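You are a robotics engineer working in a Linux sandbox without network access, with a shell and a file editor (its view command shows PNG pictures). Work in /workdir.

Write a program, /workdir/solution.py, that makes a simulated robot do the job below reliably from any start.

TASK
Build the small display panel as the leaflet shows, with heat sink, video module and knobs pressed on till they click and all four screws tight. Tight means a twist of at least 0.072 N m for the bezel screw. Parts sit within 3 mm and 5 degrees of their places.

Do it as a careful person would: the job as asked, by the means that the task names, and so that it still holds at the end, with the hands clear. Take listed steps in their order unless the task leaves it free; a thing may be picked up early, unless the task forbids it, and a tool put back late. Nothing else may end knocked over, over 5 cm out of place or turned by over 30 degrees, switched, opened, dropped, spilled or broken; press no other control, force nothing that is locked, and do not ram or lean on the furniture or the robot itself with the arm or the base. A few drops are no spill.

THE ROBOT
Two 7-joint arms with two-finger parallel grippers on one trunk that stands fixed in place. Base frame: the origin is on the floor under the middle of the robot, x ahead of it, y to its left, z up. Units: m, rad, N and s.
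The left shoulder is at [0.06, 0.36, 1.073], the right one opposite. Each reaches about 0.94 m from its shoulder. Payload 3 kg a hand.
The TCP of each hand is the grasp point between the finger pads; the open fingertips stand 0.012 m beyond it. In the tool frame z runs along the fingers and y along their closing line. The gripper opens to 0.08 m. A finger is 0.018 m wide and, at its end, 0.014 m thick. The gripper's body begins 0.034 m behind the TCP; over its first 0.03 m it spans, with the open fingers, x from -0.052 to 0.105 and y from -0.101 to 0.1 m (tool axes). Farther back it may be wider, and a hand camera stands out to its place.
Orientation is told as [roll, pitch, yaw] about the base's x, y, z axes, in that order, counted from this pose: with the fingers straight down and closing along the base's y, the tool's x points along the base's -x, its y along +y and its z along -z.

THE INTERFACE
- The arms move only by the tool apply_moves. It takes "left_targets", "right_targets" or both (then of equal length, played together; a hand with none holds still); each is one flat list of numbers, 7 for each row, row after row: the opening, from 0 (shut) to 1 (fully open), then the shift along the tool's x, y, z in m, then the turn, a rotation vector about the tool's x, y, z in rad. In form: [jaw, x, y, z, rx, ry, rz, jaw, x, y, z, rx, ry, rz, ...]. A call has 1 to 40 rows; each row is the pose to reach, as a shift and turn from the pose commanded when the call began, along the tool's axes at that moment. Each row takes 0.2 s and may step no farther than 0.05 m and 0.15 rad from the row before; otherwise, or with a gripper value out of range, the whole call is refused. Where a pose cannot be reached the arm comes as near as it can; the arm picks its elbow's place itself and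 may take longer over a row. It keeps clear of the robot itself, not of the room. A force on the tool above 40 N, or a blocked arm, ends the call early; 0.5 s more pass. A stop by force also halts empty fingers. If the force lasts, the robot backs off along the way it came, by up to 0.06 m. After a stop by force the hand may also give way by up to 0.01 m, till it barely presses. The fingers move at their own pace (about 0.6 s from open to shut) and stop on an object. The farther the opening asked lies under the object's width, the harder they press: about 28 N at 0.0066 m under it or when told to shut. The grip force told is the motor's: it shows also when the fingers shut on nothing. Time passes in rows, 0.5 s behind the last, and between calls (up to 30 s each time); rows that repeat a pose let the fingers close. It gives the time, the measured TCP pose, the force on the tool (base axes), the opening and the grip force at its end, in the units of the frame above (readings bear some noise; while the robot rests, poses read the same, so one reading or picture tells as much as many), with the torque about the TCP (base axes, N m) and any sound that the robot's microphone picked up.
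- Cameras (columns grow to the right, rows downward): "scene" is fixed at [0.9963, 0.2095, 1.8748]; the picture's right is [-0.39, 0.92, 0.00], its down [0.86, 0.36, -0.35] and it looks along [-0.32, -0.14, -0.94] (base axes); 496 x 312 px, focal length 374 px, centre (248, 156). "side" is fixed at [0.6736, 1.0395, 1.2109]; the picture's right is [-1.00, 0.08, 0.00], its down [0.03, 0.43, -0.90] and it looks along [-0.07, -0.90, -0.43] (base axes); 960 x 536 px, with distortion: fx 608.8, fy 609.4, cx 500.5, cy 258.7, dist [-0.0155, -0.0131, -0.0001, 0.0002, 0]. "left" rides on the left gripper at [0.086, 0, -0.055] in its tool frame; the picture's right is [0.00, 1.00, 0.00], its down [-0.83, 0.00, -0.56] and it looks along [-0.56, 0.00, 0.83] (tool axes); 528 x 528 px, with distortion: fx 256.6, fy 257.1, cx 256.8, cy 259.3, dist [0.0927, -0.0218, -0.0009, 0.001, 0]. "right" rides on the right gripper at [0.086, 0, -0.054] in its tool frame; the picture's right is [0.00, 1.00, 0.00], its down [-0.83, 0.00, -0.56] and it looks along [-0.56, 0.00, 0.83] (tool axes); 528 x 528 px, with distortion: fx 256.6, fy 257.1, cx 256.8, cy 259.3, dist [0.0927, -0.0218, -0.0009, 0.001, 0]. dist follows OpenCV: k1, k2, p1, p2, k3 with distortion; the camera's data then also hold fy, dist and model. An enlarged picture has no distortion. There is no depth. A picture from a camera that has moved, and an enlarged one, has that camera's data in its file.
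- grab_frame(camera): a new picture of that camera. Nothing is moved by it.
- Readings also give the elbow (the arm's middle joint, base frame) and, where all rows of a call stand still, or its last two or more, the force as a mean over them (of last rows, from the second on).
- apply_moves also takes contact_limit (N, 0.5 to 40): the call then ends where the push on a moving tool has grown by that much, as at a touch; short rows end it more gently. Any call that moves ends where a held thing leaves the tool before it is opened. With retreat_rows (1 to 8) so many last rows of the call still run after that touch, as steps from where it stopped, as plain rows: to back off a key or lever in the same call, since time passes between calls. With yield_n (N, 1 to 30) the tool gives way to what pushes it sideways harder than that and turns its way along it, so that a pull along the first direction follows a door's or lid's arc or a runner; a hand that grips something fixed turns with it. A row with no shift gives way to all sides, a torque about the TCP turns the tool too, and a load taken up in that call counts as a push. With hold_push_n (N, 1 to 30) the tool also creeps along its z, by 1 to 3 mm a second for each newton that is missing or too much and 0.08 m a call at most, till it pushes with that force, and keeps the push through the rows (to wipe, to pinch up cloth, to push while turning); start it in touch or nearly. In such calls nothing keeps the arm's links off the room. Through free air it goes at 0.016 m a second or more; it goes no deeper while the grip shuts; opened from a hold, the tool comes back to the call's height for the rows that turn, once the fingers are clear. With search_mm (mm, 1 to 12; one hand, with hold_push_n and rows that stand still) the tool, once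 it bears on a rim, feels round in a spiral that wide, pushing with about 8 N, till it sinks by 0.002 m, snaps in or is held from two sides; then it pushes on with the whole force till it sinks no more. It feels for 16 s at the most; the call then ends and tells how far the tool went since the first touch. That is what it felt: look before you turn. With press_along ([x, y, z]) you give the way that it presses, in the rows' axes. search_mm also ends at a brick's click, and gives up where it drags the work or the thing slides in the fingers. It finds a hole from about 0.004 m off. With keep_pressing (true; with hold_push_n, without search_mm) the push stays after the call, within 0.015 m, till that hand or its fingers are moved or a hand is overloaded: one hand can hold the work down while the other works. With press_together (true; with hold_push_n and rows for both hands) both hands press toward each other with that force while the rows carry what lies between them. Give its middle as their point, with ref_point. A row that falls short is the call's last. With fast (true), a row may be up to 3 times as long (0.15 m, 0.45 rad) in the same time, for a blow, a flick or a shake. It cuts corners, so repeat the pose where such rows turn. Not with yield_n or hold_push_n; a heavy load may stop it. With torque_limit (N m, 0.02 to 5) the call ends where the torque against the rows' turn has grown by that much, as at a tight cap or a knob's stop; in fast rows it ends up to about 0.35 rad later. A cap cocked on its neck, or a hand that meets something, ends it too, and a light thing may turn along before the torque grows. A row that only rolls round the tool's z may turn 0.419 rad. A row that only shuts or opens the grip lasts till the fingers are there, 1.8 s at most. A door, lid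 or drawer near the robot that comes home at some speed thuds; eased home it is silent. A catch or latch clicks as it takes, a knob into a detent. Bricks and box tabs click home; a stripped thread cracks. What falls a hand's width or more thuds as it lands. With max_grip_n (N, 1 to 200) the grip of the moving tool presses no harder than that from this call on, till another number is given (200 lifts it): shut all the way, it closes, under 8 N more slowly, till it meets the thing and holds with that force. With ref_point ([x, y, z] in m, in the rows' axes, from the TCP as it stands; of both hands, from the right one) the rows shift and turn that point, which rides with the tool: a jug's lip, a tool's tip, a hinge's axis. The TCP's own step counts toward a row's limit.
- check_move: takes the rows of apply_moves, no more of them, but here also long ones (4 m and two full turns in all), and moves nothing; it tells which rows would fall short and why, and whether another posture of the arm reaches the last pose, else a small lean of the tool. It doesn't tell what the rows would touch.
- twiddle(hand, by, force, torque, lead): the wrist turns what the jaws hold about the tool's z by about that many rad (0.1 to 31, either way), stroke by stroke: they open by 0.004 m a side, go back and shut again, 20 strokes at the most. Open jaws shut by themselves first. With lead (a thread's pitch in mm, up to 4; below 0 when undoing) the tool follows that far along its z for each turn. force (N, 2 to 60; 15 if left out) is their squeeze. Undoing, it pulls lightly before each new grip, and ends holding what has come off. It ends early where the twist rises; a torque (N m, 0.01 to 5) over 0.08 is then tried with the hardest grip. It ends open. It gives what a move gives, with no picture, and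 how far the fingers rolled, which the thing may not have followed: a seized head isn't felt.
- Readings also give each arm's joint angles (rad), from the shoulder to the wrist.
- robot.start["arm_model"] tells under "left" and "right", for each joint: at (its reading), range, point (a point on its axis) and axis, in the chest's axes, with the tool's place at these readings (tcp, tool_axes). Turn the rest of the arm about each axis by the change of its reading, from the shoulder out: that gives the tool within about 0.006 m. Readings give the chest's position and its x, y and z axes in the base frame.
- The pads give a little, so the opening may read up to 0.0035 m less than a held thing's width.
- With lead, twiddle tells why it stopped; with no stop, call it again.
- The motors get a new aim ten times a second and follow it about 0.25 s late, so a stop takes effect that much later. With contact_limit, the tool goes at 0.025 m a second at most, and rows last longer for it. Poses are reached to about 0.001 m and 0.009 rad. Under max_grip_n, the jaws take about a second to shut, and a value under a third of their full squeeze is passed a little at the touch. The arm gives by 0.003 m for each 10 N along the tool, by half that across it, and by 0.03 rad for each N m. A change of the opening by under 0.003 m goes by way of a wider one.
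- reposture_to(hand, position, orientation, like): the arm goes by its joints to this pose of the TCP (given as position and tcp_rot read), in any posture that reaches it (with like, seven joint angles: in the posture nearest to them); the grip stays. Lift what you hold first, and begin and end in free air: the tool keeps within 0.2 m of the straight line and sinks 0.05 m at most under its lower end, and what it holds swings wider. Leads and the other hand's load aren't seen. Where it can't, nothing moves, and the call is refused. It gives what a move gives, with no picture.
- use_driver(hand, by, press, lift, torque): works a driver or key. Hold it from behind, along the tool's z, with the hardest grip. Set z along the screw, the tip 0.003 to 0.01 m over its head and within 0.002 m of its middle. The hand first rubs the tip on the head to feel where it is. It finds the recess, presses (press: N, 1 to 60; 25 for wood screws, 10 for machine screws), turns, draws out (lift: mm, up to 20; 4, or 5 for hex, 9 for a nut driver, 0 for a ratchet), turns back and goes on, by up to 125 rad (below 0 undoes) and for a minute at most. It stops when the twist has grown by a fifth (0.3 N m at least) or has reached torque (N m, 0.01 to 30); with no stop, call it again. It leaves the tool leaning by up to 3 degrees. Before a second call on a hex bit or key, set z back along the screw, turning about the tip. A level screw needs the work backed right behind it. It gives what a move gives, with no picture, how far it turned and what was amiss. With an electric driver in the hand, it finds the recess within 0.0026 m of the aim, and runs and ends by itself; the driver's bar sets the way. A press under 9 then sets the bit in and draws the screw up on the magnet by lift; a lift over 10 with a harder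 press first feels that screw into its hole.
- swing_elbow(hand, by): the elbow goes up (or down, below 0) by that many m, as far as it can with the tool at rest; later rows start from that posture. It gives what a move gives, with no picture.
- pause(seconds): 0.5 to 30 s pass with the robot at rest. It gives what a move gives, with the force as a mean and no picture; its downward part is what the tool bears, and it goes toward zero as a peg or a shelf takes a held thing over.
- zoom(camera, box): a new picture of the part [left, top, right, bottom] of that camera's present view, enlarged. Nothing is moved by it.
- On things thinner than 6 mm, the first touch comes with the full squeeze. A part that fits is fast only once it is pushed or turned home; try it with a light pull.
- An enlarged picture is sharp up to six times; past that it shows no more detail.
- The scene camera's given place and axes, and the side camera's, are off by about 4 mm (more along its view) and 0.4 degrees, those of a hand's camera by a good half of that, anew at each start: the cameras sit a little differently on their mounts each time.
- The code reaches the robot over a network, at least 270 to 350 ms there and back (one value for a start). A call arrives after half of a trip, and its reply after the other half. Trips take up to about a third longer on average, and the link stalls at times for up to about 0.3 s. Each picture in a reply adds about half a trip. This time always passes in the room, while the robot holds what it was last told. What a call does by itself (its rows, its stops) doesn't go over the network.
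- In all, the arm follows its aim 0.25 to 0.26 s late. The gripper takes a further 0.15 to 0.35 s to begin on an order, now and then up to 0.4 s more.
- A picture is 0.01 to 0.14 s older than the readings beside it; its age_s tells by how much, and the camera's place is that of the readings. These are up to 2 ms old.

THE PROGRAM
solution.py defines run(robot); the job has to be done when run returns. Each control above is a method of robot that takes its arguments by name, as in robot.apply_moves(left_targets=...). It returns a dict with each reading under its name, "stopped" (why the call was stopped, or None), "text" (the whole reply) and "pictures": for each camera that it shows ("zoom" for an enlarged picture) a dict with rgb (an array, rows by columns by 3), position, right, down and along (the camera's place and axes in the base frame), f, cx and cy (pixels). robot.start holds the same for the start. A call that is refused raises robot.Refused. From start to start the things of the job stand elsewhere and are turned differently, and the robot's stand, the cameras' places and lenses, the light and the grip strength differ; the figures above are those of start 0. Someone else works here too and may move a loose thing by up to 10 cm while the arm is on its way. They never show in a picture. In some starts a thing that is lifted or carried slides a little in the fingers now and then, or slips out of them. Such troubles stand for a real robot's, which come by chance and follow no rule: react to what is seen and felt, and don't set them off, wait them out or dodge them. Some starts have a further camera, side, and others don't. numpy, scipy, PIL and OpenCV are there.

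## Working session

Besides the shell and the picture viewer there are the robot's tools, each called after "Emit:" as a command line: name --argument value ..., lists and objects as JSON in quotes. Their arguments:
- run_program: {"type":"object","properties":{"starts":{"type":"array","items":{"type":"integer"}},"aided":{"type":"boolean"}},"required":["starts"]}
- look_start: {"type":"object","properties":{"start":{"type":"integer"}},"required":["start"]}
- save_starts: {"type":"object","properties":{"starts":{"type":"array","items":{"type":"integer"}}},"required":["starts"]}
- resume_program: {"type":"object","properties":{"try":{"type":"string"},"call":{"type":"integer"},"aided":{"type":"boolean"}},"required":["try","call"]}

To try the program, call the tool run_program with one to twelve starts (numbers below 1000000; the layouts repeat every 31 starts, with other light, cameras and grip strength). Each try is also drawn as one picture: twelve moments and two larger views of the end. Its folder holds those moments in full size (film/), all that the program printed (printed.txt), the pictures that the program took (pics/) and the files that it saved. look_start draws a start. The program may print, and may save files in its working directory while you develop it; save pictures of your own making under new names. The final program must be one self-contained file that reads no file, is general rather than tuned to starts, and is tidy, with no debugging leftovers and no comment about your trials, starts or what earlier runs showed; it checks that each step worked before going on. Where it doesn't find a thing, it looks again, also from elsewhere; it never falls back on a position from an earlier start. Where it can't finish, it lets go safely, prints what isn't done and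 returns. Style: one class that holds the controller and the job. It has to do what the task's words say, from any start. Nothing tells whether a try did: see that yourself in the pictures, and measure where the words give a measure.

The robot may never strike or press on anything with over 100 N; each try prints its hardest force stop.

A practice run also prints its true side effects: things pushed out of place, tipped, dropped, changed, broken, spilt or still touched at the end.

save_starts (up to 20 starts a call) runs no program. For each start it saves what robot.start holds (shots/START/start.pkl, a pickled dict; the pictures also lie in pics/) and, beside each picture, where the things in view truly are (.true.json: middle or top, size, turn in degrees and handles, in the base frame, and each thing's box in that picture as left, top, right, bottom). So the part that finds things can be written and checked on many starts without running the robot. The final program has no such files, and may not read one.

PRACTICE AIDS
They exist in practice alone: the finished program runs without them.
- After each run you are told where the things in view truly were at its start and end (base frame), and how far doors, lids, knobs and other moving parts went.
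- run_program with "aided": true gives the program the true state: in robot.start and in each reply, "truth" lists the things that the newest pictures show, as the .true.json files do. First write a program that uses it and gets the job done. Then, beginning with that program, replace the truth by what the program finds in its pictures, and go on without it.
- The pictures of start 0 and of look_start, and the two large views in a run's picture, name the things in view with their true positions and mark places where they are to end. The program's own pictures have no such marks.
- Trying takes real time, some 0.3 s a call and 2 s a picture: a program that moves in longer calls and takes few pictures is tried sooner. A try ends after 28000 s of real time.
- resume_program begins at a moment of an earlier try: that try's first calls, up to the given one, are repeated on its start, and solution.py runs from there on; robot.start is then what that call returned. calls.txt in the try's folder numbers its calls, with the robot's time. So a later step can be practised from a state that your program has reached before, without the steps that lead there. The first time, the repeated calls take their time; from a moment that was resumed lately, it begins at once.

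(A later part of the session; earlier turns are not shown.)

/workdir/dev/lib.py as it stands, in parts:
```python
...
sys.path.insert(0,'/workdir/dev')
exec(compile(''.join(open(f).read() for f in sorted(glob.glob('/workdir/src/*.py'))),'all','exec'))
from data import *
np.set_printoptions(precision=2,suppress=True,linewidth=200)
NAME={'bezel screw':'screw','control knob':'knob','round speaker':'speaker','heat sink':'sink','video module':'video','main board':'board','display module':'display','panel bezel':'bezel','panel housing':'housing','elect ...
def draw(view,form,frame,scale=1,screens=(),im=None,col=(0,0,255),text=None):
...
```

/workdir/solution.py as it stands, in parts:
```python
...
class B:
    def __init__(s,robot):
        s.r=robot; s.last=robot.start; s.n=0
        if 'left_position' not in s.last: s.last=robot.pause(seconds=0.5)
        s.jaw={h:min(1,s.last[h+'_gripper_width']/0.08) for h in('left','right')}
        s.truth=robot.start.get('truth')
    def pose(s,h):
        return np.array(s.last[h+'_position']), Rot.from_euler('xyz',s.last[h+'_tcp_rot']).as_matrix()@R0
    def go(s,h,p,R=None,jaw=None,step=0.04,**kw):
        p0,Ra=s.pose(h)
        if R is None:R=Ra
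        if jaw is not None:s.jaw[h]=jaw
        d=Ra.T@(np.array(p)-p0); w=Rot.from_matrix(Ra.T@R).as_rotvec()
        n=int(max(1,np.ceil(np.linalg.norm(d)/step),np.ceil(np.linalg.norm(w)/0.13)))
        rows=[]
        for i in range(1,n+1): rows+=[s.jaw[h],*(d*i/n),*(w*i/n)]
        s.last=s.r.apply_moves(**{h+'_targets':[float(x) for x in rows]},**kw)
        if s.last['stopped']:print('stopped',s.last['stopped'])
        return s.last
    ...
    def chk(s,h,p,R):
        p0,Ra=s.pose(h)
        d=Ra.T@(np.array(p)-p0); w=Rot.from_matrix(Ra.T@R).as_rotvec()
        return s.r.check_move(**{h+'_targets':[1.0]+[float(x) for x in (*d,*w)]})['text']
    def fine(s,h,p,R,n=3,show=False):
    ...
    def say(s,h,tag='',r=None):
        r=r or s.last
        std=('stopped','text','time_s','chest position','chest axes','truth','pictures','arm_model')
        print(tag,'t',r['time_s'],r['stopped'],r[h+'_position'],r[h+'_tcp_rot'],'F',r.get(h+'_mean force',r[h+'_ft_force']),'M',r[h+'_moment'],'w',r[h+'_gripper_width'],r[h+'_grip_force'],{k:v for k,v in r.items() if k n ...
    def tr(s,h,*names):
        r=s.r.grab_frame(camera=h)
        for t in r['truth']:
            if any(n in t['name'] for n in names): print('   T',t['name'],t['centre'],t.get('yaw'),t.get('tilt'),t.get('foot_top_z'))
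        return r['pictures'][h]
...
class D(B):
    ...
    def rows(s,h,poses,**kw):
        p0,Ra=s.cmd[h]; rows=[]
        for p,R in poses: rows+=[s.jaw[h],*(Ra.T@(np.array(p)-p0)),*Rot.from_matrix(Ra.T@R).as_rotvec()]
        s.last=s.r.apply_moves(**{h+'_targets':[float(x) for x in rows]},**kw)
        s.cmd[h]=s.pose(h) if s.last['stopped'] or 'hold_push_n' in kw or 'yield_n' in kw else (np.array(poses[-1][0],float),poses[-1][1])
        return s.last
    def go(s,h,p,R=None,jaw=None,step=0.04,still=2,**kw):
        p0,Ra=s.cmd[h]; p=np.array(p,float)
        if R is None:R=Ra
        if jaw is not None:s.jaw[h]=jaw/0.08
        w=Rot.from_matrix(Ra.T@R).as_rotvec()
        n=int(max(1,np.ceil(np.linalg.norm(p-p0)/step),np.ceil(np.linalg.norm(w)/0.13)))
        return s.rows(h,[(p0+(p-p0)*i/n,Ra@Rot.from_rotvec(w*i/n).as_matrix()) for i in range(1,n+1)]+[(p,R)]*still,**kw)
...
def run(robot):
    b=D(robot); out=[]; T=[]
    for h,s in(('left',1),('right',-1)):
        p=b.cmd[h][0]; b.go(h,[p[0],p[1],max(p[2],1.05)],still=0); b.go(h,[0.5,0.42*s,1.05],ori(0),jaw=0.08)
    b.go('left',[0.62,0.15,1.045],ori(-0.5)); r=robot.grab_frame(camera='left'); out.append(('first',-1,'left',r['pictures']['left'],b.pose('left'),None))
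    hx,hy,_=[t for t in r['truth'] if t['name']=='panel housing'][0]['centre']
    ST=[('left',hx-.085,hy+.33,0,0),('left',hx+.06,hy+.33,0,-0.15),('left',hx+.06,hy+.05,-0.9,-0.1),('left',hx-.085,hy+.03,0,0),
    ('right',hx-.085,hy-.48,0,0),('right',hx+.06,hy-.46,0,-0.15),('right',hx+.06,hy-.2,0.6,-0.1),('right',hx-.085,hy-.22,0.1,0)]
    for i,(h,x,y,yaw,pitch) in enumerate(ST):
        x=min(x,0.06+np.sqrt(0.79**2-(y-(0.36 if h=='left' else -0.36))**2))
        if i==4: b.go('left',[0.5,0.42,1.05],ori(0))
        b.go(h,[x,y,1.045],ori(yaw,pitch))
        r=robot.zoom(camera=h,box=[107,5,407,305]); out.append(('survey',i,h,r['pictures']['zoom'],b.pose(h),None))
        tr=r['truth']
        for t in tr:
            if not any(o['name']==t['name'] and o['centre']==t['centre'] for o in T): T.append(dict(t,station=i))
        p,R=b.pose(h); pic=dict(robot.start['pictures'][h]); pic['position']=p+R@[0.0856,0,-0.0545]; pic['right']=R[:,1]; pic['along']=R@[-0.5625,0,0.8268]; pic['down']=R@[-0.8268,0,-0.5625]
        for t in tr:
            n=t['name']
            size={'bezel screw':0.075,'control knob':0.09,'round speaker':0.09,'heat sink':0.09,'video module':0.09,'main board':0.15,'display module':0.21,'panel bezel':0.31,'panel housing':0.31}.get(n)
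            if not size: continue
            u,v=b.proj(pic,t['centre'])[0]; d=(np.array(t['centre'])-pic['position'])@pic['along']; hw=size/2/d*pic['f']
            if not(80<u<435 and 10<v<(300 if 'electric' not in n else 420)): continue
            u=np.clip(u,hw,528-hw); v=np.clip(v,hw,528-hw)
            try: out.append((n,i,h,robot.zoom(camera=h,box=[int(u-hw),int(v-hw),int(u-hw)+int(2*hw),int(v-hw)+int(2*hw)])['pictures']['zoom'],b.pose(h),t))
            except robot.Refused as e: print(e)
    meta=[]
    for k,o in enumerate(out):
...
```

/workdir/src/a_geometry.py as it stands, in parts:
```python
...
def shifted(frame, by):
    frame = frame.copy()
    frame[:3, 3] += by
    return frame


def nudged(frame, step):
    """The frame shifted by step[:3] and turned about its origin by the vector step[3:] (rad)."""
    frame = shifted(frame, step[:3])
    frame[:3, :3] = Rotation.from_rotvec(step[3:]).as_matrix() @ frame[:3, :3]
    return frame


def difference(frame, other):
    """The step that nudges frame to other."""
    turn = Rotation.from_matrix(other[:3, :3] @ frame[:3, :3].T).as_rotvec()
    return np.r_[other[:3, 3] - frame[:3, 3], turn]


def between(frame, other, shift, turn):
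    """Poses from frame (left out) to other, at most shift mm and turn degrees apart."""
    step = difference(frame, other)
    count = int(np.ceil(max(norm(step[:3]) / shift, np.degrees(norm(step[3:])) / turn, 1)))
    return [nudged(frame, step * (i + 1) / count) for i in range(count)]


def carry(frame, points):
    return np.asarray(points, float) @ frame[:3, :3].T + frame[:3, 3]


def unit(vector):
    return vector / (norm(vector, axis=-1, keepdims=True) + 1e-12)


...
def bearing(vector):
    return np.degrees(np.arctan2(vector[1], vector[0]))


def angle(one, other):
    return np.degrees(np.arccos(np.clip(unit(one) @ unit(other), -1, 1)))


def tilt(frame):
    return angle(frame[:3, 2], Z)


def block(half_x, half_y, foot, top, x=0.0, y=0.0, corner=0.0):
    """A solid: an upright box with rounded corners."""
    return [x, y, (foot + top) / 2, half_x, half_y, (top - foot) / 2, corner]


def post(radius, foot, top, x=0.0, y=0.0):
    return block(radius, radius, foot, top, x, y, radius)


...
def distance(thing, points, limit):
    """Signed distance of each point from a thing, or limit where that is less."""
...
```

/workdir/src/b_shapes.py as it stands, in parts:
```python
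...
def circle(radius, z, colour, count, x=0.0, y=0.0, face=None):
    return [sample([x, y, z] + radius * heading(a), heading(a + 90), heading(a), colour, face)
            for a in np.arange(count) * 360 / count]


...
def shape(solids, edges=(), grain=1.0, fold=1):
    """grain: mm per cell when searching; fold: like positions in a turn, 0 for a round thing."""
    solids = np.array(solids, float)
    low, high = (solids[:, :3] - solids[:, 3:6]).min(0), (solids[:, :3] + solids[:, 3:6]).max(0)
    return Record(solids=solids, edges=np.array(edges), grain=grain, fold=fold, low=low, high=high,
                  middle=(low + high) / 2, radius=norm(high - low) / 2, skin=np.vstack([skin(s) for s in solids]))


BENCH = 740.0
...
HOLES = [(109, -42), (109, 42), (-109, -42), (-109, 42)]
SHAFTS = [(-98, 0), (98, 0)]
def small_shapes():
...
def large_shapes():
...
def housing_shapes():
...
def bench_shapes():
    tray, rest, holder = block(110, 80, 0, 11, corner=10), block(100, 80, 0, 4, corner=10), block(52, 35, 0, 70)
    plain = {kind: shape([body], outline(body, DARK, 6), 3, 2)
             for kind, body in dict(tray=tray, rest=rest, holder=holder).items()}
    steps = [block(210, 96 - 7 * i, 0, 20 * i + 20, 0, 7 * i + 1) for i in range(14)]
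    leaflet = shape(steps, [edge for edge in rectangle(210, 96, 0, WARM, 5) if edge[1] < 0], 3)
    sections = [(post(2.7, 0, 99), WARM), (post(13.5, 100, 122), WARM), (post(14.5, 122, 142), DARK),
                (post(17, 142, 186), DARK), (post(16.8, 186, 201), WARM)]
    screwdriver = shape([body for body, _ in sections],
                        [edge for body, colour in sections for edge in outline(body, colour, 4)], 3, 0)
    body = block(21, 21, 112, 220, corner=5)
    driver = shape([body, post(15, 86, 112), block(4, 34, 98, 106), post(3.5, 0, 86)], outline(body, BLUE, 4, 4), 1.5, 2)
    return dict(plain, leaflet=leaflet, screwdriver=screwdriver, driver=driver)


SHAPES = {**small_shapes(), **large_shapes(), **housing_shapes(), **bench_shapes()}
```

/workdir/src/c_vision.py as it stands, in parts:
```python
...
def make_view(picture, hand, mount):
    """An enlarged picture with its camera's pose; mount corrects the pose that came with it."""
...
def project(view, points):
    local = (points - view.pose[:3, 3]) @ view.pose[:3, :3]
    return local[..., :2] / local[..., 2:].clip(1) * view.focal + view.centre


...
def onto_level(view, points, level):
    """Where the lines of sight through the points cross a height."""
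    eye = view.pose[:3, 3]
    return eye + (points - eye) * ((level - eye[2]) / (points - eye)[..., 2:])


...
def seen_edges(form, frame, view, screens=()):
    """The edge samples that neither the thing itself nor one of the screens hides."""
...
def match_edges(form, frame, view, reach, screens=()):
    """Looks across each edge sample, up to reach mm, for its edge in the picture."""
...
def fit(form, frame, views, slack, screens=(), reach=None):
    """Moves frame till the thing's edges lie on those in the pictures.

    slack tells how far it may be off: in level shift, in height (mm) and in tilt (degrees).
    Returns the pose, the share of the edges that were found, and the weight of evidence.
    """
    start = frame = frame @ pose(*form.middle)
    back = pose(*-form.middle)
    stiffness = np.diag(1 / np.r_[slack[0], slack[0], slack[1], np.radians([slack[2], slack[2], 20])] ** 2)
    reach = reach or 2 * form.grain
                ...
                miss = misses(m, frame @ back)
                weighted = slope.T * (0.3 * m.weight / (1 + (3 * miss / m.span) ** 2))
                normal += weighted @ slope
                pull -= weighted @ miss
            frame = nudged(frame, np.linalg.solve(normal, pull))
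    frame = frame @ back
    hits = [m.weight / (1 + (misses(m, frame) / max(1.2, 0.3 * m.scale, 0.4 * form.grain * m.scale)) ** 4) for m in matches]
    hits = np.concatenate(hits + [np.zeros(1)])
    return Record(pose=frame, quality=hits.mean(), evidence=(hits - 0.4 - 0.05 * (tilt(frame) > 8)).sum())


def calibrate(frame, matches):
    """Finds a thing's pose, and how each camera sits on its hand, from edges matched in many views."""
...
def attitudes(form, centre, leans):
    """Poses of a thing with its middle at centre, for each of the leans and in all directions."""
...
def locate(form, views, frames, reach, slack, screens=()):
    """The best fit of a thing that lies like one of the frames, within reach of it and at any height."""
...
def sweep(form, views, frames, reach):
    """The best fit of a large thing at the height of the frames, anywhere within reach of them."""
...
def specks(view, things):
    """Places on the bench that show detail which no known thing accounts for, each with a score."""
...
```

View /workdir/pics/m.png

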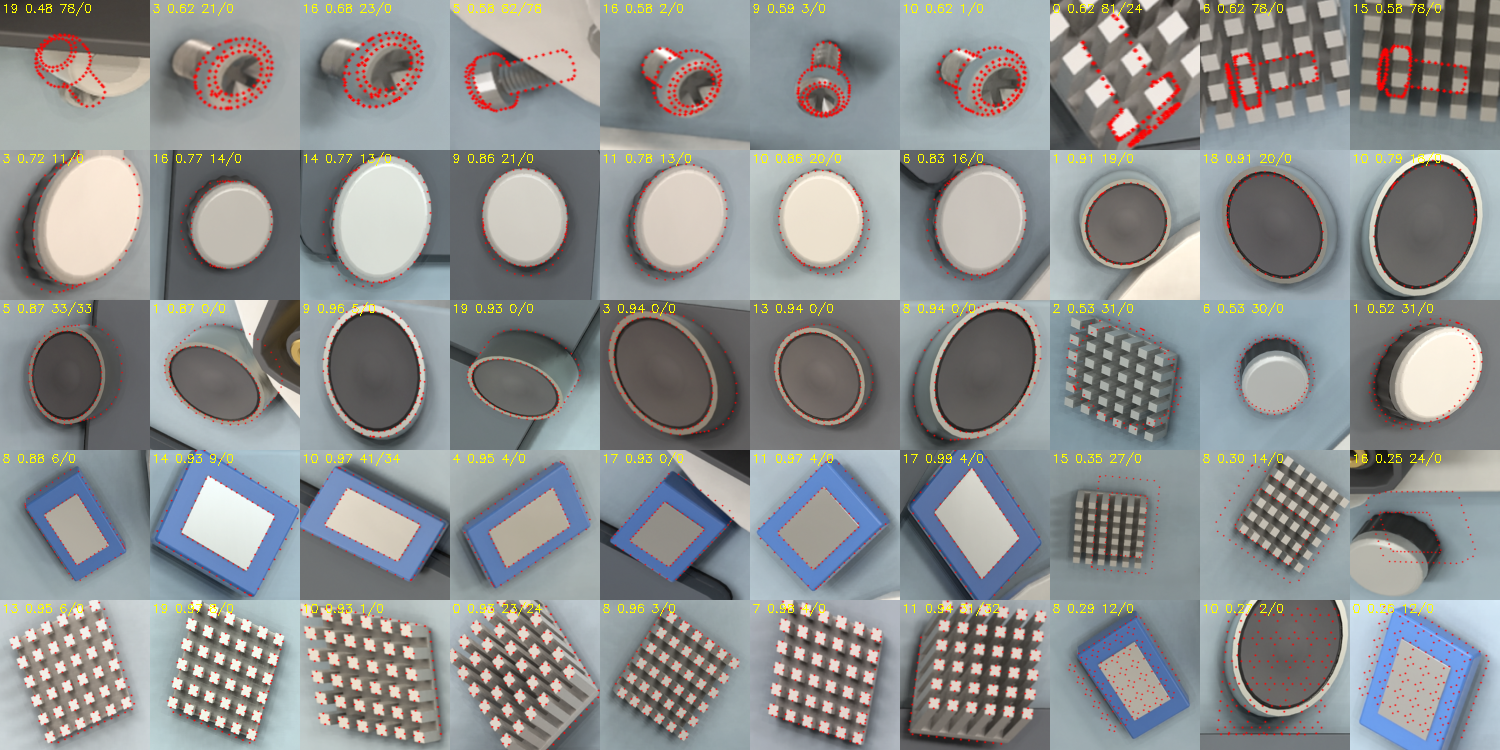

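```bash
cd /workdir && python3 - <<'E'
p='src/c_vision.py'; s=open(p).read()
s=s.replace("evidence=(hits - 0.4 - 0.05 * (tilt(frame) > 8)).sum())","evidence=(hits - 0.4 - 0.08 * (tilt(frame) > 8)).sum() / len(hits) ** 0.5)")
open(p,'w').write(s)
p='src/b_shapes.py'; s=open(p).read()
s=s.replace('''SHAPES = {**small_shapes(), **large_shapes(), **housing_shapes(), **bench_shapes()}
''','''def robot_shapes():
    finger = shape([block(9, 7, -5, 12.3, 0, 7), block(9.5, 10, -14, -5, 0, 10), block(10.5, 12.8, -33, -14, 0, 12.8)])
    palm = shape([block(26, 102, -45, -31.5), block(34, 104, -105, -45), block(14, 20, -85, -42, -40),
                  block(21, 16, -95, -47, 89), block(20, 16, -110, -62, 50), post(52, -270, -105)])
    return dict(finger=finger, palm=palm, forearm=shape([post(62, -55, 250)]))


SHAPES = {**small_shapes(), **large_shapes(), **housing_shapes(), **bench_shapes(), **robot_shapes()}


def make_thing(kind, frame):
    """hand and held: who holds it, and its pose in that tool's frame."""
    return Record(kind=kind, form=SHAPES[kind], pose=frame, hand=None, held=None, fitted=False)


def middle(thing):
    return carry(thing.pose, thing.form.middle)
''')
open(p,'w').write(s)
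E
cat > src/d_planning.py <<'E'


# ---------------------------------------------------------------- reach, room and grips

SHOULDERS = {"left": np.array([60, 360, 1073]), "right": np.array([60, -360, 1073])}
MID_TWIST = {"left": -45, "right": 45}
DOWN = pose(pitch=180)
EYE = np.array([86, 0, -54.5])
FINGERTIP = 12.3
HIGH = BENCH + 305


def other_hand(hand):
    return HANDS[hand == HANDS[0]]


def stance(hand, tool):
    """A tool pose as place, lean and twist; the twist counts from the middle of the wrist's range."""
    lean = unit(np.cross(-Z, tool[:3, 2])) * angle(-Z, tool[:3, 2])
    closing = Rotation.from_rotvec(-lean, degrees=True).apply(tool[:3, 1])
    twist = bearing(closing) - 90 - bearing(tool[:3, 3] - SHOULDERS[hand]) - MID_TWIST[hand]
    return np.r_[tool[:3, 3], lean[:2], (twist + 180) % 360 - 180]


def tool_pose(hand, values):
    """The reverse of stance."""
    yaw = values[5] + MID_TWIST[hand] + bearing(values[:3] - SHOULDERS[hand])
    return nudged(pose(*values[:3], yaw) @ DOWN, np.r_[0, 0, 0, np.radians(values[3:5]), 0])


def wrist(hand, tool):
    """From the shoulder to the wrist's middle, which lies behind the tool and beside its axis."""
    axis = tool[:3, 2]
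    out = tool[:3, 3] - 207 * axis - SHOULDERS[hand]
    aside = unit(out - (out @ axis) * axis)
    return out - 88 * aside * (1 if aside @ (unit(out) + 0.5 * Z) > 0 else -1)


def strain(hand, tool):
    """How awkward a pose is for the arm; infinite where it is out of reach."""
    stretch, twist = norm(wrist(hand, tool)), abs(stance(hand, tool)[5])
    if not 270 < stretch < 717 or twist > 140:
        return np.inf
    return 5 / (719 - stretch) + (twist / 120) ** 2 + angle(tool[:3, 2], -Z) / 15


def arm_parts(hand, tool, jaw):
    out = wrist(hand, tool)
    forearm = pose(*SHOULDERS[hand] + out, bearing(-out), angle(-out, Z))
    fingers = [make_thing("finger", tool @ pose(y=side * jaw / 2, yaw=90 - side * 90)) for side in (1, -1)]
    return fingers + [make_thing("palm", tool), make_thing("forearm", forearm)]


def clearance(movers, scene, limit):
    """The least distance of the movers from the bench and the scene, or limit where that is less."""
    for mover in movers:
        points, centre = carry(mover.pose, mover.form.skin), middle(mover)
        limit = min(limit, points[:, 2].min() - BENCH)
        for thing in scene:
            if limit > -3 and norm(middle(thing) - centre) < mover.form.radius + thing.form.radius + limit:
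                limit = distance(thing, points, limit).min()
                limit = distance(mover, carry(thing.pose, thing.form.skin), limit).min()
    return limit


def in_sight(tool, place, radius, screens):
    """Whether a hand's camera has a free and near view of a level disc."""
    eye = carry(tool, EYE)
    x, y, z = carry(inv(tool), place) - EYE
    if not (-0.85 * z < x < 0.1 * z and abs(y) < 0.7 * z and norm([x, y, z]) < 420):
        return False
    ends = place + radius * np.array([X, Y, -X, -Y, 0 * Z])
    rays = np.linspace(ends, np.tile(eye, (len(ends), 1)), 80)[1:]
    return all(distance(screen, rays, 1).min() > 0 for screen in screens)


def viewpoints(place, span):
    """Tool poses that show the place from about span mm away, each with a cost."""
    options = []
    for way, slant, lean, stretch in product(range(0, 360, 20), (8, 22, 36, 50, 64), (0, 20, 40), (1, 1.35, 1.8)):
        if 0 < slant - lean < 38:
            eye = place + stretch * span * carry(pose(yaw=way, pitch=-slant), Z)
            options.append((abs(slant - 28) / 30 + 2 * stretch, pose(*eye, way, -lean) @ DOWN @ pose(*-EYE)))
    return options


def recipe(grips, seats, base="housing", entry=6, push=0):
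    """How a part is fitted.

    grips: width, place and turn of each way to hold it; seats: its places in the housing;
    base: the thing it rests on; entry: how far over its seat it first meets that; push: N to click it in.
    """
    return Record(grips=grips, seats=[pose(*seat) for seat in seats], base=base, entry=entry, push=push)


RECIPES = {  # in the leaflet's order
    "board": recipe([(54, (0, 0, 1), turn) for turn in (0, 180)], [(-22, 0, 8.8)], entry=8),
    "sink": recipe([(30, (0, 0, 10.5), 0)], [(-40, 0, 11.6)], "board", 4, 14),
    "video": recipe([(40, (0, 0, 9.5), 0), (26, (0, 0, 9.5), 90)], [(1, 0, 10.8)], "board", 5, 12),
    "speaker": recipe([(34, (0, 0, 11.5), 0)], [(51, 0, 4)]),
    "display": recipe([(56, (0, 0, 6), 0)], [(0, 0, 28.5)], entry=7),
    "bezel": recipe([(33, (0, -41.7, 4.3), turn) for turn in (0, 180)], [(0, 0, 39.7)], entry=21),
    "screw": recipe([(9, (0, 0, 13.2), 0)], [(*at, 39) for at in HOLES], "bezel", 7),
    "knob": recipe([(30, (0, 0, 11), 0)], [(*at, 48) for at in SHAFTS], "bezel", 13, 18),
}


def part_grips(kind):
    """The tool's poses on a part. A pitched pad holds it near its lower corner."""
    grips = []
    for (width, place, turn), pitch in product(RECIPES[kind].grips, range(-50, 51, 10)):
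        corner = np.clip(-pitch / 15, -1, 1)
        pads = [(0, corner, 4)] + [(2, -corner, 2.6)] * (kind == "screw")
        for cost, side, bite in pads:
            frame = pose(*place, turn, pitch) @ DOWN @ pose(side * (bite - 9), 0, bite - FINGERTIP)
            grips.append(Record(cost=cost + abs(pitch) / 15, width=width, frame=frame))
    return sorted(grips, key=lambda grip: grip.cost)


def like_turns(fold):
    return [pose(yaw=turn) for turn in np.arange(0, 360, 360 / (fold or 24))]


def best_turn(hand, frames, grip, jaw, scene, bound):
    """Of the frames of a thing, the one where the grip has most ease and room, with its cost."""
    best = None
    for cost, frame in sorted(((strain(hand, frame @ grip), frame) for frame in frames), key=lambda pair: pair[0]):
        if cost >= bound - 0.2:
            break
        room = clearance(arm_parts(hand, frame @ grip, jaw), scene, 3)
        if room > 0.2 and cost + (3 - room) ** 2 / 2 < bound:
            bound, best = cost + (3 - room) ** 2 / 2, frame
    return (np.inf, None) if best is None else (bound, best)
E
cat > src/e_builder.py <<'E'


# ---------------------------------------------------------------- the controller and the job

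SMALL = {"sink": 0.6, "video": 0.6, "speaker": 0.7, "knob": 0.65, "screw": 0.52}  # least quality of a fit
LARGE = {  # where each is looked for first, in the housing's frame, with the height of its middle
    "leaflet": (0, 300, 126), "holder": (300, 100, 21), "tray": (300, 0, -8.5), "screwdriver": (300, 0, -1),
    "rest": (-300, 0, -12), "board": (-300, 0, 4), "display": (-300, 0, 3.6), "bezel": (-300, 0, 8),
}
STATIONS = [(-330, -85), (-330, 60), (-50, 60), (-30, -85), (220, -85), (200, 60), (460, 60), (480, -85)]
TILE = [107, 5, 407, 305]


class PanelBuilder:
    """A step that goes wrong raises RuntimeError; it is then tried again from what the cameras show."""

    def __init__(self, robot):
        self.robot = robot
        self.reading = robot.start
        self.aim = {hand: self.tool(hand) for hand in HANDS}
        self.jaw = {hand: 80.0 for hand in HANDS}
        self.lens = {hand: robot.start["pictures"][hand] for hand in HANDS}
        self.camera = {hand: inv(self.tool(hand)) @ make_view(self.lens[hand], hand, pose()).told for hand in HANDS}
        self.mount = {hand: pose() for hand in HANDS}
        self.things = []
        self.sounds = []
        self.panel = None

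    # ------------------------------------------------------------ what is where

    def tool(self, hand):
        roll, pitch, yaw = np.degrees(self.reading[f"{hand}_tcp_rot"])
        return pose(*1000 * np.array(self.reading[f"{hand}_position"]), yaw, pitch, roll) @ DOWN

    def opening(self, hand):
        return 1000 * self.reading[f"{hand}_gripper_width"]

    def each(self, kind):
        return [thing for thing in self.things if thing.kind == kind]

    def load(self, hand):
        return next((thing for thing in self.things if thing.hand == hand), None)

    def forget(self, lost):
        self.things = [thing for thing in self.things if thing is not lost]

    def scene(self, hand, but=None):
        """All that a hand has to keep clear of."""
        other = other_hand(hand)
        things = [thing for thing in self.things if thing is not but and thing.hand != hand]
        return things + arm_parts(other, self.tool(other), self.opening(other))

    # ------------------------------------------------------------ moving

    def rows(self, hand, poses):
        back, jaw = inv(self.aim[hand]), np.clip(self.jaw[hand] / 80, 0, 1)
        steps = [difference(pose(), back @ frame) / [1000, 1000, 1000, 1, 1, 1] for frame in poses]
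        return {f"{hand}_targets": [float(value) for step in steps for value in (jaw, *step)]}

    def send(self, hand, poses, **options):
        """Runs the poses as rows, keeps track of the commanded pose, and tells why they stopped."""
        for first in range(0, len(poses), 40):
            part, start = poses[first:first + 40], self.aim[hand]
            self.reading = self.robot.apply_moves(**self.rows(hand, part), **options)
            self.sounds.append(str(self.reading.get("heard")))
            stopped, tool = self.reading["stopped"], self.tool(hand)
            way, error = difference(start, part[-1]), difference(part[-1], tool)
            if stopped or "hold_push_n" in options or norm(error[:3]) > 6:
                self.aim[hand] = tool
            elif norm(self.reading[f"{hand}_ft_force"]) > 5:
                self.aim[hand] = part[-1]
            else:
                self.aim[hand] = nudged(part[-1], error * min(0.8, 0.25 + norm(way[:3]) / 400))
            if load := self.load(hand):
                load.pose = tool @ load.held
                if "left the tool" in (stopped or "") or self.opening(hand) < 3:
                    load.hand = None
                    raise RuntimeError(f"the {load.kind} slipped out of the fingers")
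            if stopped:
                return stopped
        return ""

    def move(self, hand, goal):
        if self.send(hand, between(self.aim[hand], goal, 15, 5) + [goal] * 2):
            raise RuntimeError(f"the {hand} hand was stopped")

    def feel(self, hand, goal, force, step=2.0):
        """Moves slowly towards goal, and tells whether the hand met something."""
        return bool(self.send(hand, between(self.aim[hand], goal, step, 3) + [goal], contact_limit=force))

    def set_jaw(self, hand, opening):
        self.jaw[hand] = opening
        self.send(hand, [self.aim[hand]])

    def room(self, hand, tool, scene, limit):
        load = self.load(hand)
        movers = arm_parts(hand, tool, max(self.jaw[hand], self.opening(hand)))
        return clearance(movers + ([make_thing(load.kind, tool @ load.held)] if load else []), scene, limit)

    def route(self, hand, goal):
        """The lowest clear way to goal: up, across and down. None where there is none."""
        scene, load = self.scene(hand), self.load(hand)
        start, end = stance(hand, self.aim[hand]), stance(hand, goal)
        pace = 0.5 if load and load.form.radius > 100 else 1
        floor = max(start[2], end[2])
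        for rise, pull in sorted(product((0, 30, 60, 100, 150, 210, 280), (0, 70, 160)), key=sum):
            first, last = (np.r_[values[:2], floor + rise, values[3:]] for values in (start, end))
            half = (first + last) / 2
            half[:2] += pull * unit(SHOULDERS[hand][:2] - half[:2])
            legs = []
            for a, b in zip((start, first, half, last), (first, half, last, end)):
                turn = norm((b - a)[3:5]) + abs(b - a)[5] + norm((b - a)[:2]) / 6
                count = int(max(norm((b - a)[:3]) / 42, turn / 8) / pace + 0.99)
                legs.append([tool_pose(hand, values) for values in np.linspace(a, b, count + 1)[1:]])
            over = [tool_pose(hand, first)] + legs[1] + legs[2]
            way = sum(legs, []) + [goal] * 2
            if (all(norm(wrist(hand, tool)) < 719 for tool in way)
                    and all(self.room(hand, tool, scene, 14) > 13 for tool in over)
                    and all(self.room(hand, tool, scene, 1) > 0 for tool in legs[0] + legs[3][:-1])
                    and self.reaches(hand, way)):
                return way
        return None

    def reaches(self, hand, way):
        sparse = way[::-(len(way) // 30 + 1)][::-1]
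        return "fall short" not in self.robot.check_move(**self.rows(hand, sparse))["text"]

    def follow(self, hand, way):
        if way is None:
            raise RuntimeError(f"the {hand} hand has no clear way")
        if self.send(hand, way) or norm(difference(self.tool(hand), way[-1])[:3]) > 6:
            raise RuntimeError(f"the {hand} hand did not arrive")

    def travel(self, hand, goal):
        self.follow(hand, self.route(hand, goal))

    def park(self, hand):
        goal = pose(430, 1.35 * SHOULDERS[hand][1], HIGH) @ DOWN
        if norm(difference(self.aim[hand], goal)[:3]) > 20:
            self.travel(hand, goal)

    def take_hand(self, place):
        """The hand nearer to a place; the other makes way."""
        hand = min(HANDS, key=lambda name: norm(place - SHOULDERS[name]))
        self.park(other_hand(hand))
        return hand

    # ------------------------------------------------------------ looking

    def picture(self, hand, box):
        reply = self.robot.zoom(camera=hand, box=[int(value) for value in box])
        return make_view(reply["pictures"]["zoom"], hand, self.mount[hand])

    def zoom(self, hand, points, margin):
        """An enlarged picture of the points and of margin mm around them."""
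        lens = self.lens[hand]
        full = min(lens["rgb"].shape[:2])
        local = carry(inv(self.tool(hand) @ self.camera[hand] @ self.mount[hand]), np.atleast_2d(points))
        flat = np.vstack([(local[:, :2] + by) / local[:, 2:].clip(1) for by in (-margin, margin)]).clip(-1.1, 1.1)
        flat *= 1 + lens["dist"][0] * (flat ** 2).sum(1, keepdims=True)
        pixels = (flat * lens["f"] + [lens["cx"], lens["cy"]]).clip(0, full)
        size = int(max(np.ptp(pixels, axis=0).max(), full / 6))
        corner = np.rint((pixels.min(0) + pixels.max(0) - size) / 2).clip(0, full - size)
        return self.picture(hand, [*corner, *(corner + size)])

    def face(self, hand, place, radius, span, but=None, views=(), apart=28):
        """Brings a camera to where it sees the place, from another side than in the views."""
        scene = self.scene(hand)
        screens = [thing for thing in scene if thing is not but]
        now = stance(hand, self.aim[hand])

        def suits(tool):
            sight = carry(tool, EYE) - place
            return (all(angle(sight, view.pose[:3, 3] - place) > apart for view in views)
                    and in_sight(tool, place, radius, screens))

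        def effort(cost, tool):
            return cost + strain(hand, tool) + norm((stance(hand, tool) - now) / [300, 300, 300, 90, 90, 120])

        if suits(self.aim[hand]) and 0.6 < norm(carry(self.aim[hand], EYE) - place) / span < 1.7:
            return
        options = sorted(((effort(*option), option[1]) for option in viewpoints(place, span)), key=lambda pair: pair[0])
        for cost, tool in options:
            if cost < np.inf and suits(tool) and self.room(hand, tool, scene, 25) > 24:
                if way := self.route(hand, tool):
                    return self.follow(hand, way)
        raise RuntimeError(f"the {hand} camera finds no view")

    def views_of(self, hand, thing, count, margin):
        views, points = [], carry(thing.pose, thing.form.skin)
        top = np.r_[middle(thing)[:2], points[:, 2].max()]
        for _ in range(count):
            self.face(hand, top, min(0.7 * thing.form.radius, 15), min(140 + thing.form.radius, 230), thing, views)
            views.append(self.zoom(hand, points, margin))
        return views

    def look(self, hand, part):
        """Measures a part's pose from two sides. A part that is not there is forgotten."""
        views = self.views_of(hand, part, 2, 16)
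        leans = [0] if part.kind in LARGE else [0, 25, 80] if part.kind == "screw" else [0, 15, 30]
        frames = [part.pose] + attitudes(part.form, middle(part), leans)
        found = locate(part.form, views, frames, 14, (20, 20, 5), self.scene(hand, part))
        if found.quality < 0.5:
            self.forget(part)
            raise RuntimeError(f"the {part.kind} is not where it was")
        part.pose = found.pose

    def find_housing(self):
        """Finds the housing, and calibrates both cameras on it from above all that stands on the bench."""
        form = SHAPES["housing"]
        for place in ([720, 60, BENCH + 44], [720, -150, BENCH + 44], [720, 270, BENCH + 44]):
            hand = self.take_hand(place)
            self.travel(hand, pose(place[0] - 20, place[1], HIGH + 40) @ DOWN)
            frames = [frame @ pose(yaw=180) for frame in attitudes(form, np.array(place), [0])]
            found = sweep(form, [self.picture(hand, [40, 0, 480, 440])], frames, 170)
            if found.quality > 0.6:
                break
        else:
            raise RuntimeError("the housing is not to be seen")
        housing, unknown, matches = make_thing("housing", found.pose), make_thing("unknown", found.pose), []
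        self.things = [unknown]
        for hand, end in zip(HANDS, (-30, 30)):
            self.park(other_hand(hand))
            views = []
            for _ in range(4):
                self.face(hand, carry(housing.pose, [end, 0, 39]), 0, 330, unknown, views, 33)
                views.append(self.zoom(hand, carry(housing.pose, form.skin), 8))
                screens = arm_parts(hand, self.tool(hand), self.opening(hand))
                found = locate(form, views[-1:], [housing.pose], 12, (20, 3, 0.5), screens)
                if found.quality > 0.6:
                    matches.append(match_edges(form, found.pose, views[-1], 0.8, screens))
        frame, self.mount = calibrate(housing.pose, matches)
        self.panel = housing.pose = pose(*frame[:3, 3], bearing(frame[:3, 0]))
        self.things = [housing, make_thing("nest", self.panel)]

    def tile(self, place):
        """A picture of the bench from high over a place."""
        hand = self.take_hand(place)
        out = (place - SHOULDERS[hand])[:2]
        self.travel(hand, pose(*SHOULDERS[hand][:2] + unit(out) * min(norm(out), 765), HIGH) @ DOWN)
        return self.picture(hand, TILE)

    def missing(self, kinds):
        return [kind for kind in kinds if len(self.each(kind)) < (len(RECIPES[kind].seats) if kind in RECIPES else 1)]

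    def find_large(self, kind, tiles, centre):
        form = SHAPES[kind]
        frames = attitudes(form, centre, [87 if kind == "screwdriver" else 0])
        if kind == "leaflet":
            frames = [frame for frame in frames if frame[:3, 1] @ self.panel[:3, 1] > 0.7]
        near = sorted(tiles, key=lambda tile: abs((tile.pose[:3, 3] - centre) @ self.panel[:3, 0]))[:4]
        found = sweep(form, near, frames, 200)
        if found.quality > (0.65 if kind in RECIPES else 0.5) and found.evidence > 1:
            self.things.append(make_thing(kind, found.pose))
            if kind == "holder":
                self.things.append(make_thing("driver", shifted(found.pose, 6 * Z)))

    def find_small(self, tiles):
        """Looks closely at each speck in the tiles, till no small part is missing."""
        spots = [(score, place, tile) for tile in tiles for score, place in specks(tile, self.things)]
        spots = sorted(spots, key=lambda spot: (spot[0] < 0.22, spot[1][1] if spot[0] >= 0.22 else -spot[0]))
        empty = []
        for _, place, tile in spots:
            if not self.missing(SMALL) or len(empty) > 12:
                break
            known = [(onto_level(tile, middle(part), place[2]), part.form.radius + 3)
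                     for part in self.things if part.kind in SMALL]
            if all(norm(place - centre) > radius for centre, radius in known + empty) and not self.identify(place):
                empty.append((place, 12))

    def identify(self, place):
        hand = self.take_hand(place)
        try:
            self.face(hand, place + 8 * Z, 6, 210)
        except RuntimeError:
            return False
        view = self.zoom(hand, place, 45)
        for kind, least in SMALL.items():
            form = SHAPES[kind]
            frames = attitudes(form, place, [0, 80] if kind == "screw" else [0, 15, 30])
            found = locate(form, [view], frames, form.radius + 2, (20, 4, 5), self.things)
            part = make_thing(kind, found.pose)
            if found.quality > least and found.evidence > 1:
                if kind not in self.missing(SMALL) or any(norm(middle(part) - middle(twin)) < 9 for twin in self.each(kind)):
                    return False
                self.things.append(part)
                return True
        return False

    def survey(self, shift=0):
        """Looks over the whole bench for all that has not been found."""
        tiles = [self.tile(carry(self.panel, [x + shift, y + shift / 3, 0])) for x, y in STATIONS]
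        for side in (1, 0, -1):
            for kind in self.missing(LARGE):
                self.find_large(kind, tiles, carry(self.panel, np.multiply(LARGE[kind], [side, 1, 1])))
        self.find_small(tiles)

    # ------------------------------------------------------------ fitting parts

    def gauge(self, hand, kind):
        """Measures where the panel lies now, by the housing or by a part that is fitted to it."""
        base = self.each(kind)[0]
        seat = RECIPES[kind].seats[0] if kind in RECIPES else pose()
        views = self.views_of(hand, base, 1, 5)
        screens = self.scene(hand, base) + arm_parts(hand, self.tool(hand), self.opening(hand))
        found = fit(base.form, self.panel @ seat, views, (20, 0.1, 0.05), screens)
        if found.quality < 0.5:
            raise RuntimeError(f"the {kind} is not in its place")
        frame = found.pose @ inv(seat)
        panel = pose(*frame[:2, 3], self.panel[2, 3], bearing(frame[:3, 0]))
        for thing in self.things:
            if thing.fitted or thing.kind == "housing":
                thing.pose = panel @ inv(self.panel) @ thing.pose
        self.panel = panel

    def plan(self, part, targets):
        """The best hand and grip to carry a part to one of the targets (cost, pose), or None."""
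        scene = [thing for thing in self.things if thing is not part]
        turns, best, bound = like_turns(part.form.fold), None, 30
        for grip, hand in product(part_grips(part.kind), HANDS):
            base = grip.cost + norm(middle(part) - SHOULDERS[hand]) / 200
            cost, start = best_turn(hand, [part.pose @ turn for turn in turns], grip.frame, grip.width + 7, scene,
                                    bound - base)
            for extra, target in targets if cost < np.inf else ():
                more, end = best_turn(hand, [target @ turn for turn in turns], grip.frame, grip.width + 3, scene,
                                      bound - base - cost - extra)
                if more < np.inf:
                    bound = base + cost + extra + more
                    best = Record(hand=hand, grip=grip, start=start, end=inv(self.panel) @ end)
        return best

    def spare_places(self, part):
        """Free places on the bench, where a part can be set down upright for a new grip."""
        scene = [thing for thing in self.things if thing is not part]
        places = [self.panel @ pose(x, -135, BENCH - self.panel[2, 3]) for x in range(-100, 101, 40)]
        rooms = [min(distance(thing, carry(place, [5 * Z]), 60)[0] for thing in scene) for place in places]
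        return [((60 - room) / 10, place) for room, place in zip(rooms, places) if room > part.form.radius + 8]

    def pick(self, part, plan):
        hand, grip, part.pose = plan.hand, plan.grip, plan.start
        closing = (part.pose @ grip.frame)[:3, 1]
        up = unit(Z - closing[2] * closing)
        self.jaw[hand] = grip.width + 7
        self.travel(hand, shifted(part.pose @ grip.frame, 45 * up))
        screens = self.scene(hand, part) + arm_parts(hand, self.tool(hand), self.opening(hand))
        view = self.zoom(hand, carry(part.pose, part.form.skin), 6)
        found = fit(part.form, part.pose, [view], (2, 0.1, 0.3), screens)
        if found.quality < 0.4 and len(seen_edges(part.form, part.pose, view, screens)) > 40:
            raise RuntimeError(f"the {part.kind} has moved")
        if self.feel(hand, part.pose @ grip.frame, 4, 4):
            raise RuntimeError(f"the fingers met something at the {part.kind}")
        self.close_on(part, hand, grip)
        self.move(hand, shifted(self.aim[hand], 25 * Z))

    def close_on(self, thing, hand, grip):
        self.set_jaw(hand, 0)
        if not -4.5 < self.opening(hand) - grip.width < 2.5:
            raise RuntimeError(f"the fingers missed the {thing.kind}")
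        held = inv(grip.frame)  # the pads centre the thing and turn it flat against them
        thing.held = nudged(held, difference(held, inv(self.tool(hand)) @ thing.pose) * [1, 0, 1, 0, 1, 0])
        thing.hand = hand

    def check_hold(self, part):
        """Looks whether a part has slid in the fingers, and takes that into account."""
        hand, tool = part.hand, self.tool(part.hand)
        view = self.zoom(hand, carry(part.pose, part.form.skin), 8)
        found = locate(part.form, [view], [part.pose], 8, (1, 1, 5), arm_parts(hand, tool, self.opening(hand)))
        return found

    def press(self, hand, force, **options):
        along = [float(value) for value in -self.aim[hand][2, :3]]
        self.send(hand, [self.aim[hand]] * 8, hold_push_n=force, press_along=along, **options)

    def put(self, part, plan, entry, push):
        """Lowers the held part onto its place, feels for the way in where it sticks, and lets go."""
        hand, target = plan.hand, self.panel @ plan.end
        self.travel(hand, shifted(target @ inv(part.held), (entry + 14) * Z))
        self.check_hold(part)
        goal = target @ inv(part.held)
        self.move(hand, shifted(goal, (entry + 2) * Z))
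        self.feel(hand, shifted(goal, -2 * Z), 3, 1.2)
        if push:
            self.press(hand, push)
        if part.pose[2, 3] - target[2, 3] > 2 and entry:
            self.press(hand, max(push, 8), search_mm=3)
        part.hand = None
        self.set_jaw(hand, plan.grip.width + 4)
        self.move(hand, shifted(self.aim[hand], 30 * Z))

    def install(self, kind, seat):
        steps = RECIPES[kind]
        part = min((thing for thing in self.each(kind) if not thing.fitted),
                   key=lambda thing: norm(middle(thing) - carry(self.panel, seat[:3, 3])))
        self.gauge(self.take_hand(carry(self.panel, seat[:3, 3])), steps.base)
        self.look(self.take_hand(middle(part)), part)
        for _ in range(3):
            drops = (0, 2, 4) if kind == "screw" else (0,)
            direct = self.plan(part, [(2 * drop, shifted(self.panel @ seat, drop * Z)) for drop in drops])
            plan = direct or self.plan(part, self.spare_places(part))
            if not plan:
                raise RuntimeError(f"no hand can grip the {kind}")
            self.park(other_hand(plan.hand))
            self.pick(part, plan)
            self.put(part, plan, *((steps.entry, steps.push) if direct else (0, 0)))
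            self.look(plan.hand, part)
            if direct:
                part.fitted = True
                return

    def build(self):
        self.find_housing()
        self.survey()
        for kind, steps in RECIPES.items():
            for seat in steps.seats:
                self.install(kind, seat)


def run(robot):
    PanelBuilder(robot).build()
E
python3 - <<'E'
p='/workdir/src/b_shapes.py'; s=open(p).read()
s=s.replace("    return dict(plain, leaflet=leaflet, screwdriver=screwdriver, driver=driver)","    unknown = shape([block(700, 400, -14, 90), block(700, 200, -14, 255, 0, 280)])  # room for what is not yet seen\n    return dict(plain, leaflet=leaflet, screwdriver=screwdriver, driver=driver, unknown=unknown)")
open(p,'w').write(s)
E
cat > dev/harness.py <<'E'


# ================= dev harness
import time as _t, pickle as _pk, base64 as _b64, zlib as _zl, traceback as _tb
np.set_printoptions(precision=1, suppress=True, linewidth=200)
_S = Record(n=0, pic=0, truth=None, b=None, depth=0, views=[])
_NAME={'bezel screw':'screw','control knob':'knob','round speaker':'speaker','heat sink':'sink','video module':'video','main board':'board','display module':'display','panel bezel':'bezel','panel housing':'housing','electric cross screwdriver':'driver'}
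def _p(f): return '(%.1f %.1f %.1f y%.1f t%.1f)' % (*f[:3, 3], bearing(f[:3, 0]), tilt(f))
def _d(d): return '[%.2f %.2f %.2f|%.1f %.1f %.1f]' % (*d[:3], *np.degrees(d[3:]))
def _log(*a): print('%4d %4d' % (_S.n, _S.b.reading['time_s'] if _S.b else 0), *a, flush=True)
class _Robot:
    def __init__(s, r): s.r = r; s.start = r.start; s.Refused = r.Refused
    def __getattr__(s, name):
        def call(**kw):
            r = getattr(s.r, name)(**kw); _S.n += 1
            if name == 'zoom':
                _S.pic += 1; _S.truth = r.get('truth')
            if name == 'check_move' and 'fall short' in r['text']: _log('   .chk', r['text'][:40], r['text'][r['text'].find('('):][:130])
            if name == 'apply_moves':
                h = 'left' if 'left_targets' in kw else 'right'; o = {k: v for k, v in kw.items() if k in ('contact_limit', 'hold_push_n', 'search_mm', 'torque_limit')}
                if o or r['stopped'] or r.get('heard') or 'out of reach' in r['text'] or norm(r[h+'_ft_force'])>6:
                    _log('   .mv', h, *o.values(), 'z %.1f' % (r[h + '_position'][2] * 1e3), 'F', np.array(r[h + '_ft_force']), 'w %.1f' % (r[h + '_gripper_width'] * 1e3), r.get('heard') or '', (r['stopped'] or '')[:110].replace('the force on the tool changed by as much as was asked; the commanded pose now lies on','touch'), 'OUT' * ('out of reach' in r['text']))
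            return r
        return call
def _truth(part):
    c = [t for t in _S.truth or [] if _NAME.get(t['name']) == part.kind]
    if not c: return ''
    t = min(c, key=lambda t: norm(np.array(t['centre']) * 1e3 - middle(part)))
    return 'T-err %s tilt %s foot %d' % (middle(part) - np.array(t['centre']) * 1e3, t['tilt'], t['foot_top_z'][0]*1e3)
def _wrap(name, after):
    f = getattr(PanelBuilder, name)
    def g(self, *a, **k):
        t0 = _t.process_time()
        try: r = f(self, *a, **k)
        except RuntimeError as e: _log('!!', name, e); raise
        _log(name, after(self, r, *a), 'cpu %.0f' % (_t.process_time() - t0)); return r
    setattr(PanelBuilder, name, g)
def _spy(name):
    f = globals()[name]
    def g(form, *a, **k):
        _S.depth += 1
        try: r = f(form, *a, **k)
        finally: _S.depth -= 1
        if not _S.depth:
            _S.last = r; kind = [k for k, v in SHAPES.items() if v is form][0]; views = a[1] if name == 'fit' else a[0]
            scr = a[-1] if isinstance(a[-1], list) else ()
            if name != 'sweep' and (r.quality > 0.45 or a[-2] != (20, 4, 5)):
                for i, v in enumerate(views):
                    im = ((v.image[:, :, ::-1] / 255) ** 0.75 * 255).astype(np.uint8)
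                    for p in project(v, carry(r.pose, seen_edges(form, r.pose, v, scr)[:, :3])):
                        if np.abs(p).max() < 5000: cv2.circle(im, tuple(int(round(x * 8)) for x in p), 10, (0, 0, 255), -1, cv2.LINE_AA, 3)
                    cv2.imwrite('v%04d_%s_%d_q%02d.jpg' % (_S.n, kind, i, r.quality * 100), im)
        return r
    globals()[name] = g
for _n in ('fit', 'locate', 'sweep'): _spy(_n)
_q = lambda: 'q%.2f e%.1f' % (_S.last.quality, _S.last.evidence)
def _save(b):
    d = {k: v for k, v in b.__dict__.items() if k not in ('robot', 'reading')}
    d['lens'] = {h: dict(l, rgb=np.zeros(l['rgb'].shape, np.uint8)) for h, l in d['lens'].items()}
    d['things'] = [Record(**dict(vars(t), form=None)) for t in b.things]
    open('state%d.txt' % _S.n, 'w').write(_b64.b64encode(_zl.compress(_pk.dumps(d))).decode()); return 'saved %d' % _S.n
exec(open('/workdir/dev/hooks.py').read()) if False else None
#HOOKS
def run(robot):
    r = _Robot(robot); t0 = _t.time()
    if _STATE:
        b = PanelBuilder.__new__(PanelBuilder); b.__dict__.update(_pk.loads(_zl.decompress(_b64.b64decode(_STATE)))); b.robot = r; _S.n = _CALL
        b.reading = r.pause(seconds=0.5)
        for t in b.things: t.form = SHAPES[t.kind]
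    else: b = PanelBuilder(r)
    _S.b = b
    try: _main(b)
    except Exception: print(_tb.format_exc()[-900:])
    _log('END pictures', _S.pic, 'real', int(_t.time() - t0), 'cpu', int(_t.process_time()))
E
sed -i '/^exec(open/d' dev/harness.py
cat > dev/hooks.py <<'E'
_wrap('find_housing', lambda s, r: (_p(s.panel), *[_d(difference(pose(), s.mount[h]) * [1, 1, 1, 17.45, 17.45, 17.45]) for h in HANDS], _save(s)))
_wrap('find_large', lambda s, r, k, *a: (k, _q(), _p(_S.last.pose)))
_wrap('identify', lambda s, r, p: '%s %s %s' % (s.things[-1].kind, _q(), _p(s.things[-1].pose)) if r else 'nothing at %s' % p)
_wrap('survey', lambda s, r, *a: (s.missing([*SMALL, *LARGE]), _save(s)))
_wrap('look', lambda s, r, h, p: '%s %s %s rel %s %s' % (p.kind, h, _q(), _p(inv(s.panel) @ p.pose), _truth(p)))
_wrap('gauge', lambda s, r, h, k: '%s %s %s %s' % (k, h, _q(), _p(s.panel)))
_wrap('plan', lambda s, r, p, t: r and '%s w%d cost %.1f pick %s put %s' % (r.hand, r.grip.width, r.grip.cost, stance(r.hand, r.start @ r.grip.frame)[3:], stance(r.hand, s.panel @ r.end @ r.grip.frame)[3:]))
_wrap('close_on', lambda s, r, p, h, g: 'w %.1f hover %s %s off %s' % (s.opening(h), _q(), _d(difference(p.pose, _S.last.pose)), _d(difference(inv(g.frame), inv(s.tool(h)) @ p.pose))))
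_wrap('check_hold', lambda s, r, p: '%s %s %s' % (_q(), _d(difference(p.held, inv(s.tool(p.hand)) @ _S.last.pose)), _truth(p)))
_wrap('install', lambda s, r, k, *a: (k, '=========', _save(s)))
def _main(b): b.build()
E
cat > dev/mk.py <<'E'
"""mk.py [final | RUNDIR CALL] [-m 'code of main']"""
import sys,glob
a=sys.argv[1:]; main=None
if '-m' in a: i=a.index('-m'); main=a[i+1]; a=a[:i]
s=''.join(open(f).read() for f in sorted(glob.glob('/workdir/src/*.py')))
if a!=['final']:
    h=open('/workdir/dev/hooks.py').read()
    if main: h+='def _main(b):\n'+''.join('    '+l+'\n' for l in main.split('\n'))
    h+='_STATE=%r; _CALL=%s\n'%((open(glob.glob('/workdir/runs/%s*/state%s.txt'%(a[0],a[1]))[0]).read(),a[1]) if a else (None,0))
    s+=open('/workdir/dev/harness.py').read().replace('#HOOKS\n',h)
compile(s,'s','exec'); open('/workdir/solution.py','w').write(s)
E
python3 dev/mk.py; wc -l src/*
```

```text
  117 src/a_geometry.py
  141 src/b_shapes.py
  272 src/c_vision.py
  133 src/d_planning.py
  419 src/e_builder.py
 1082 total
```

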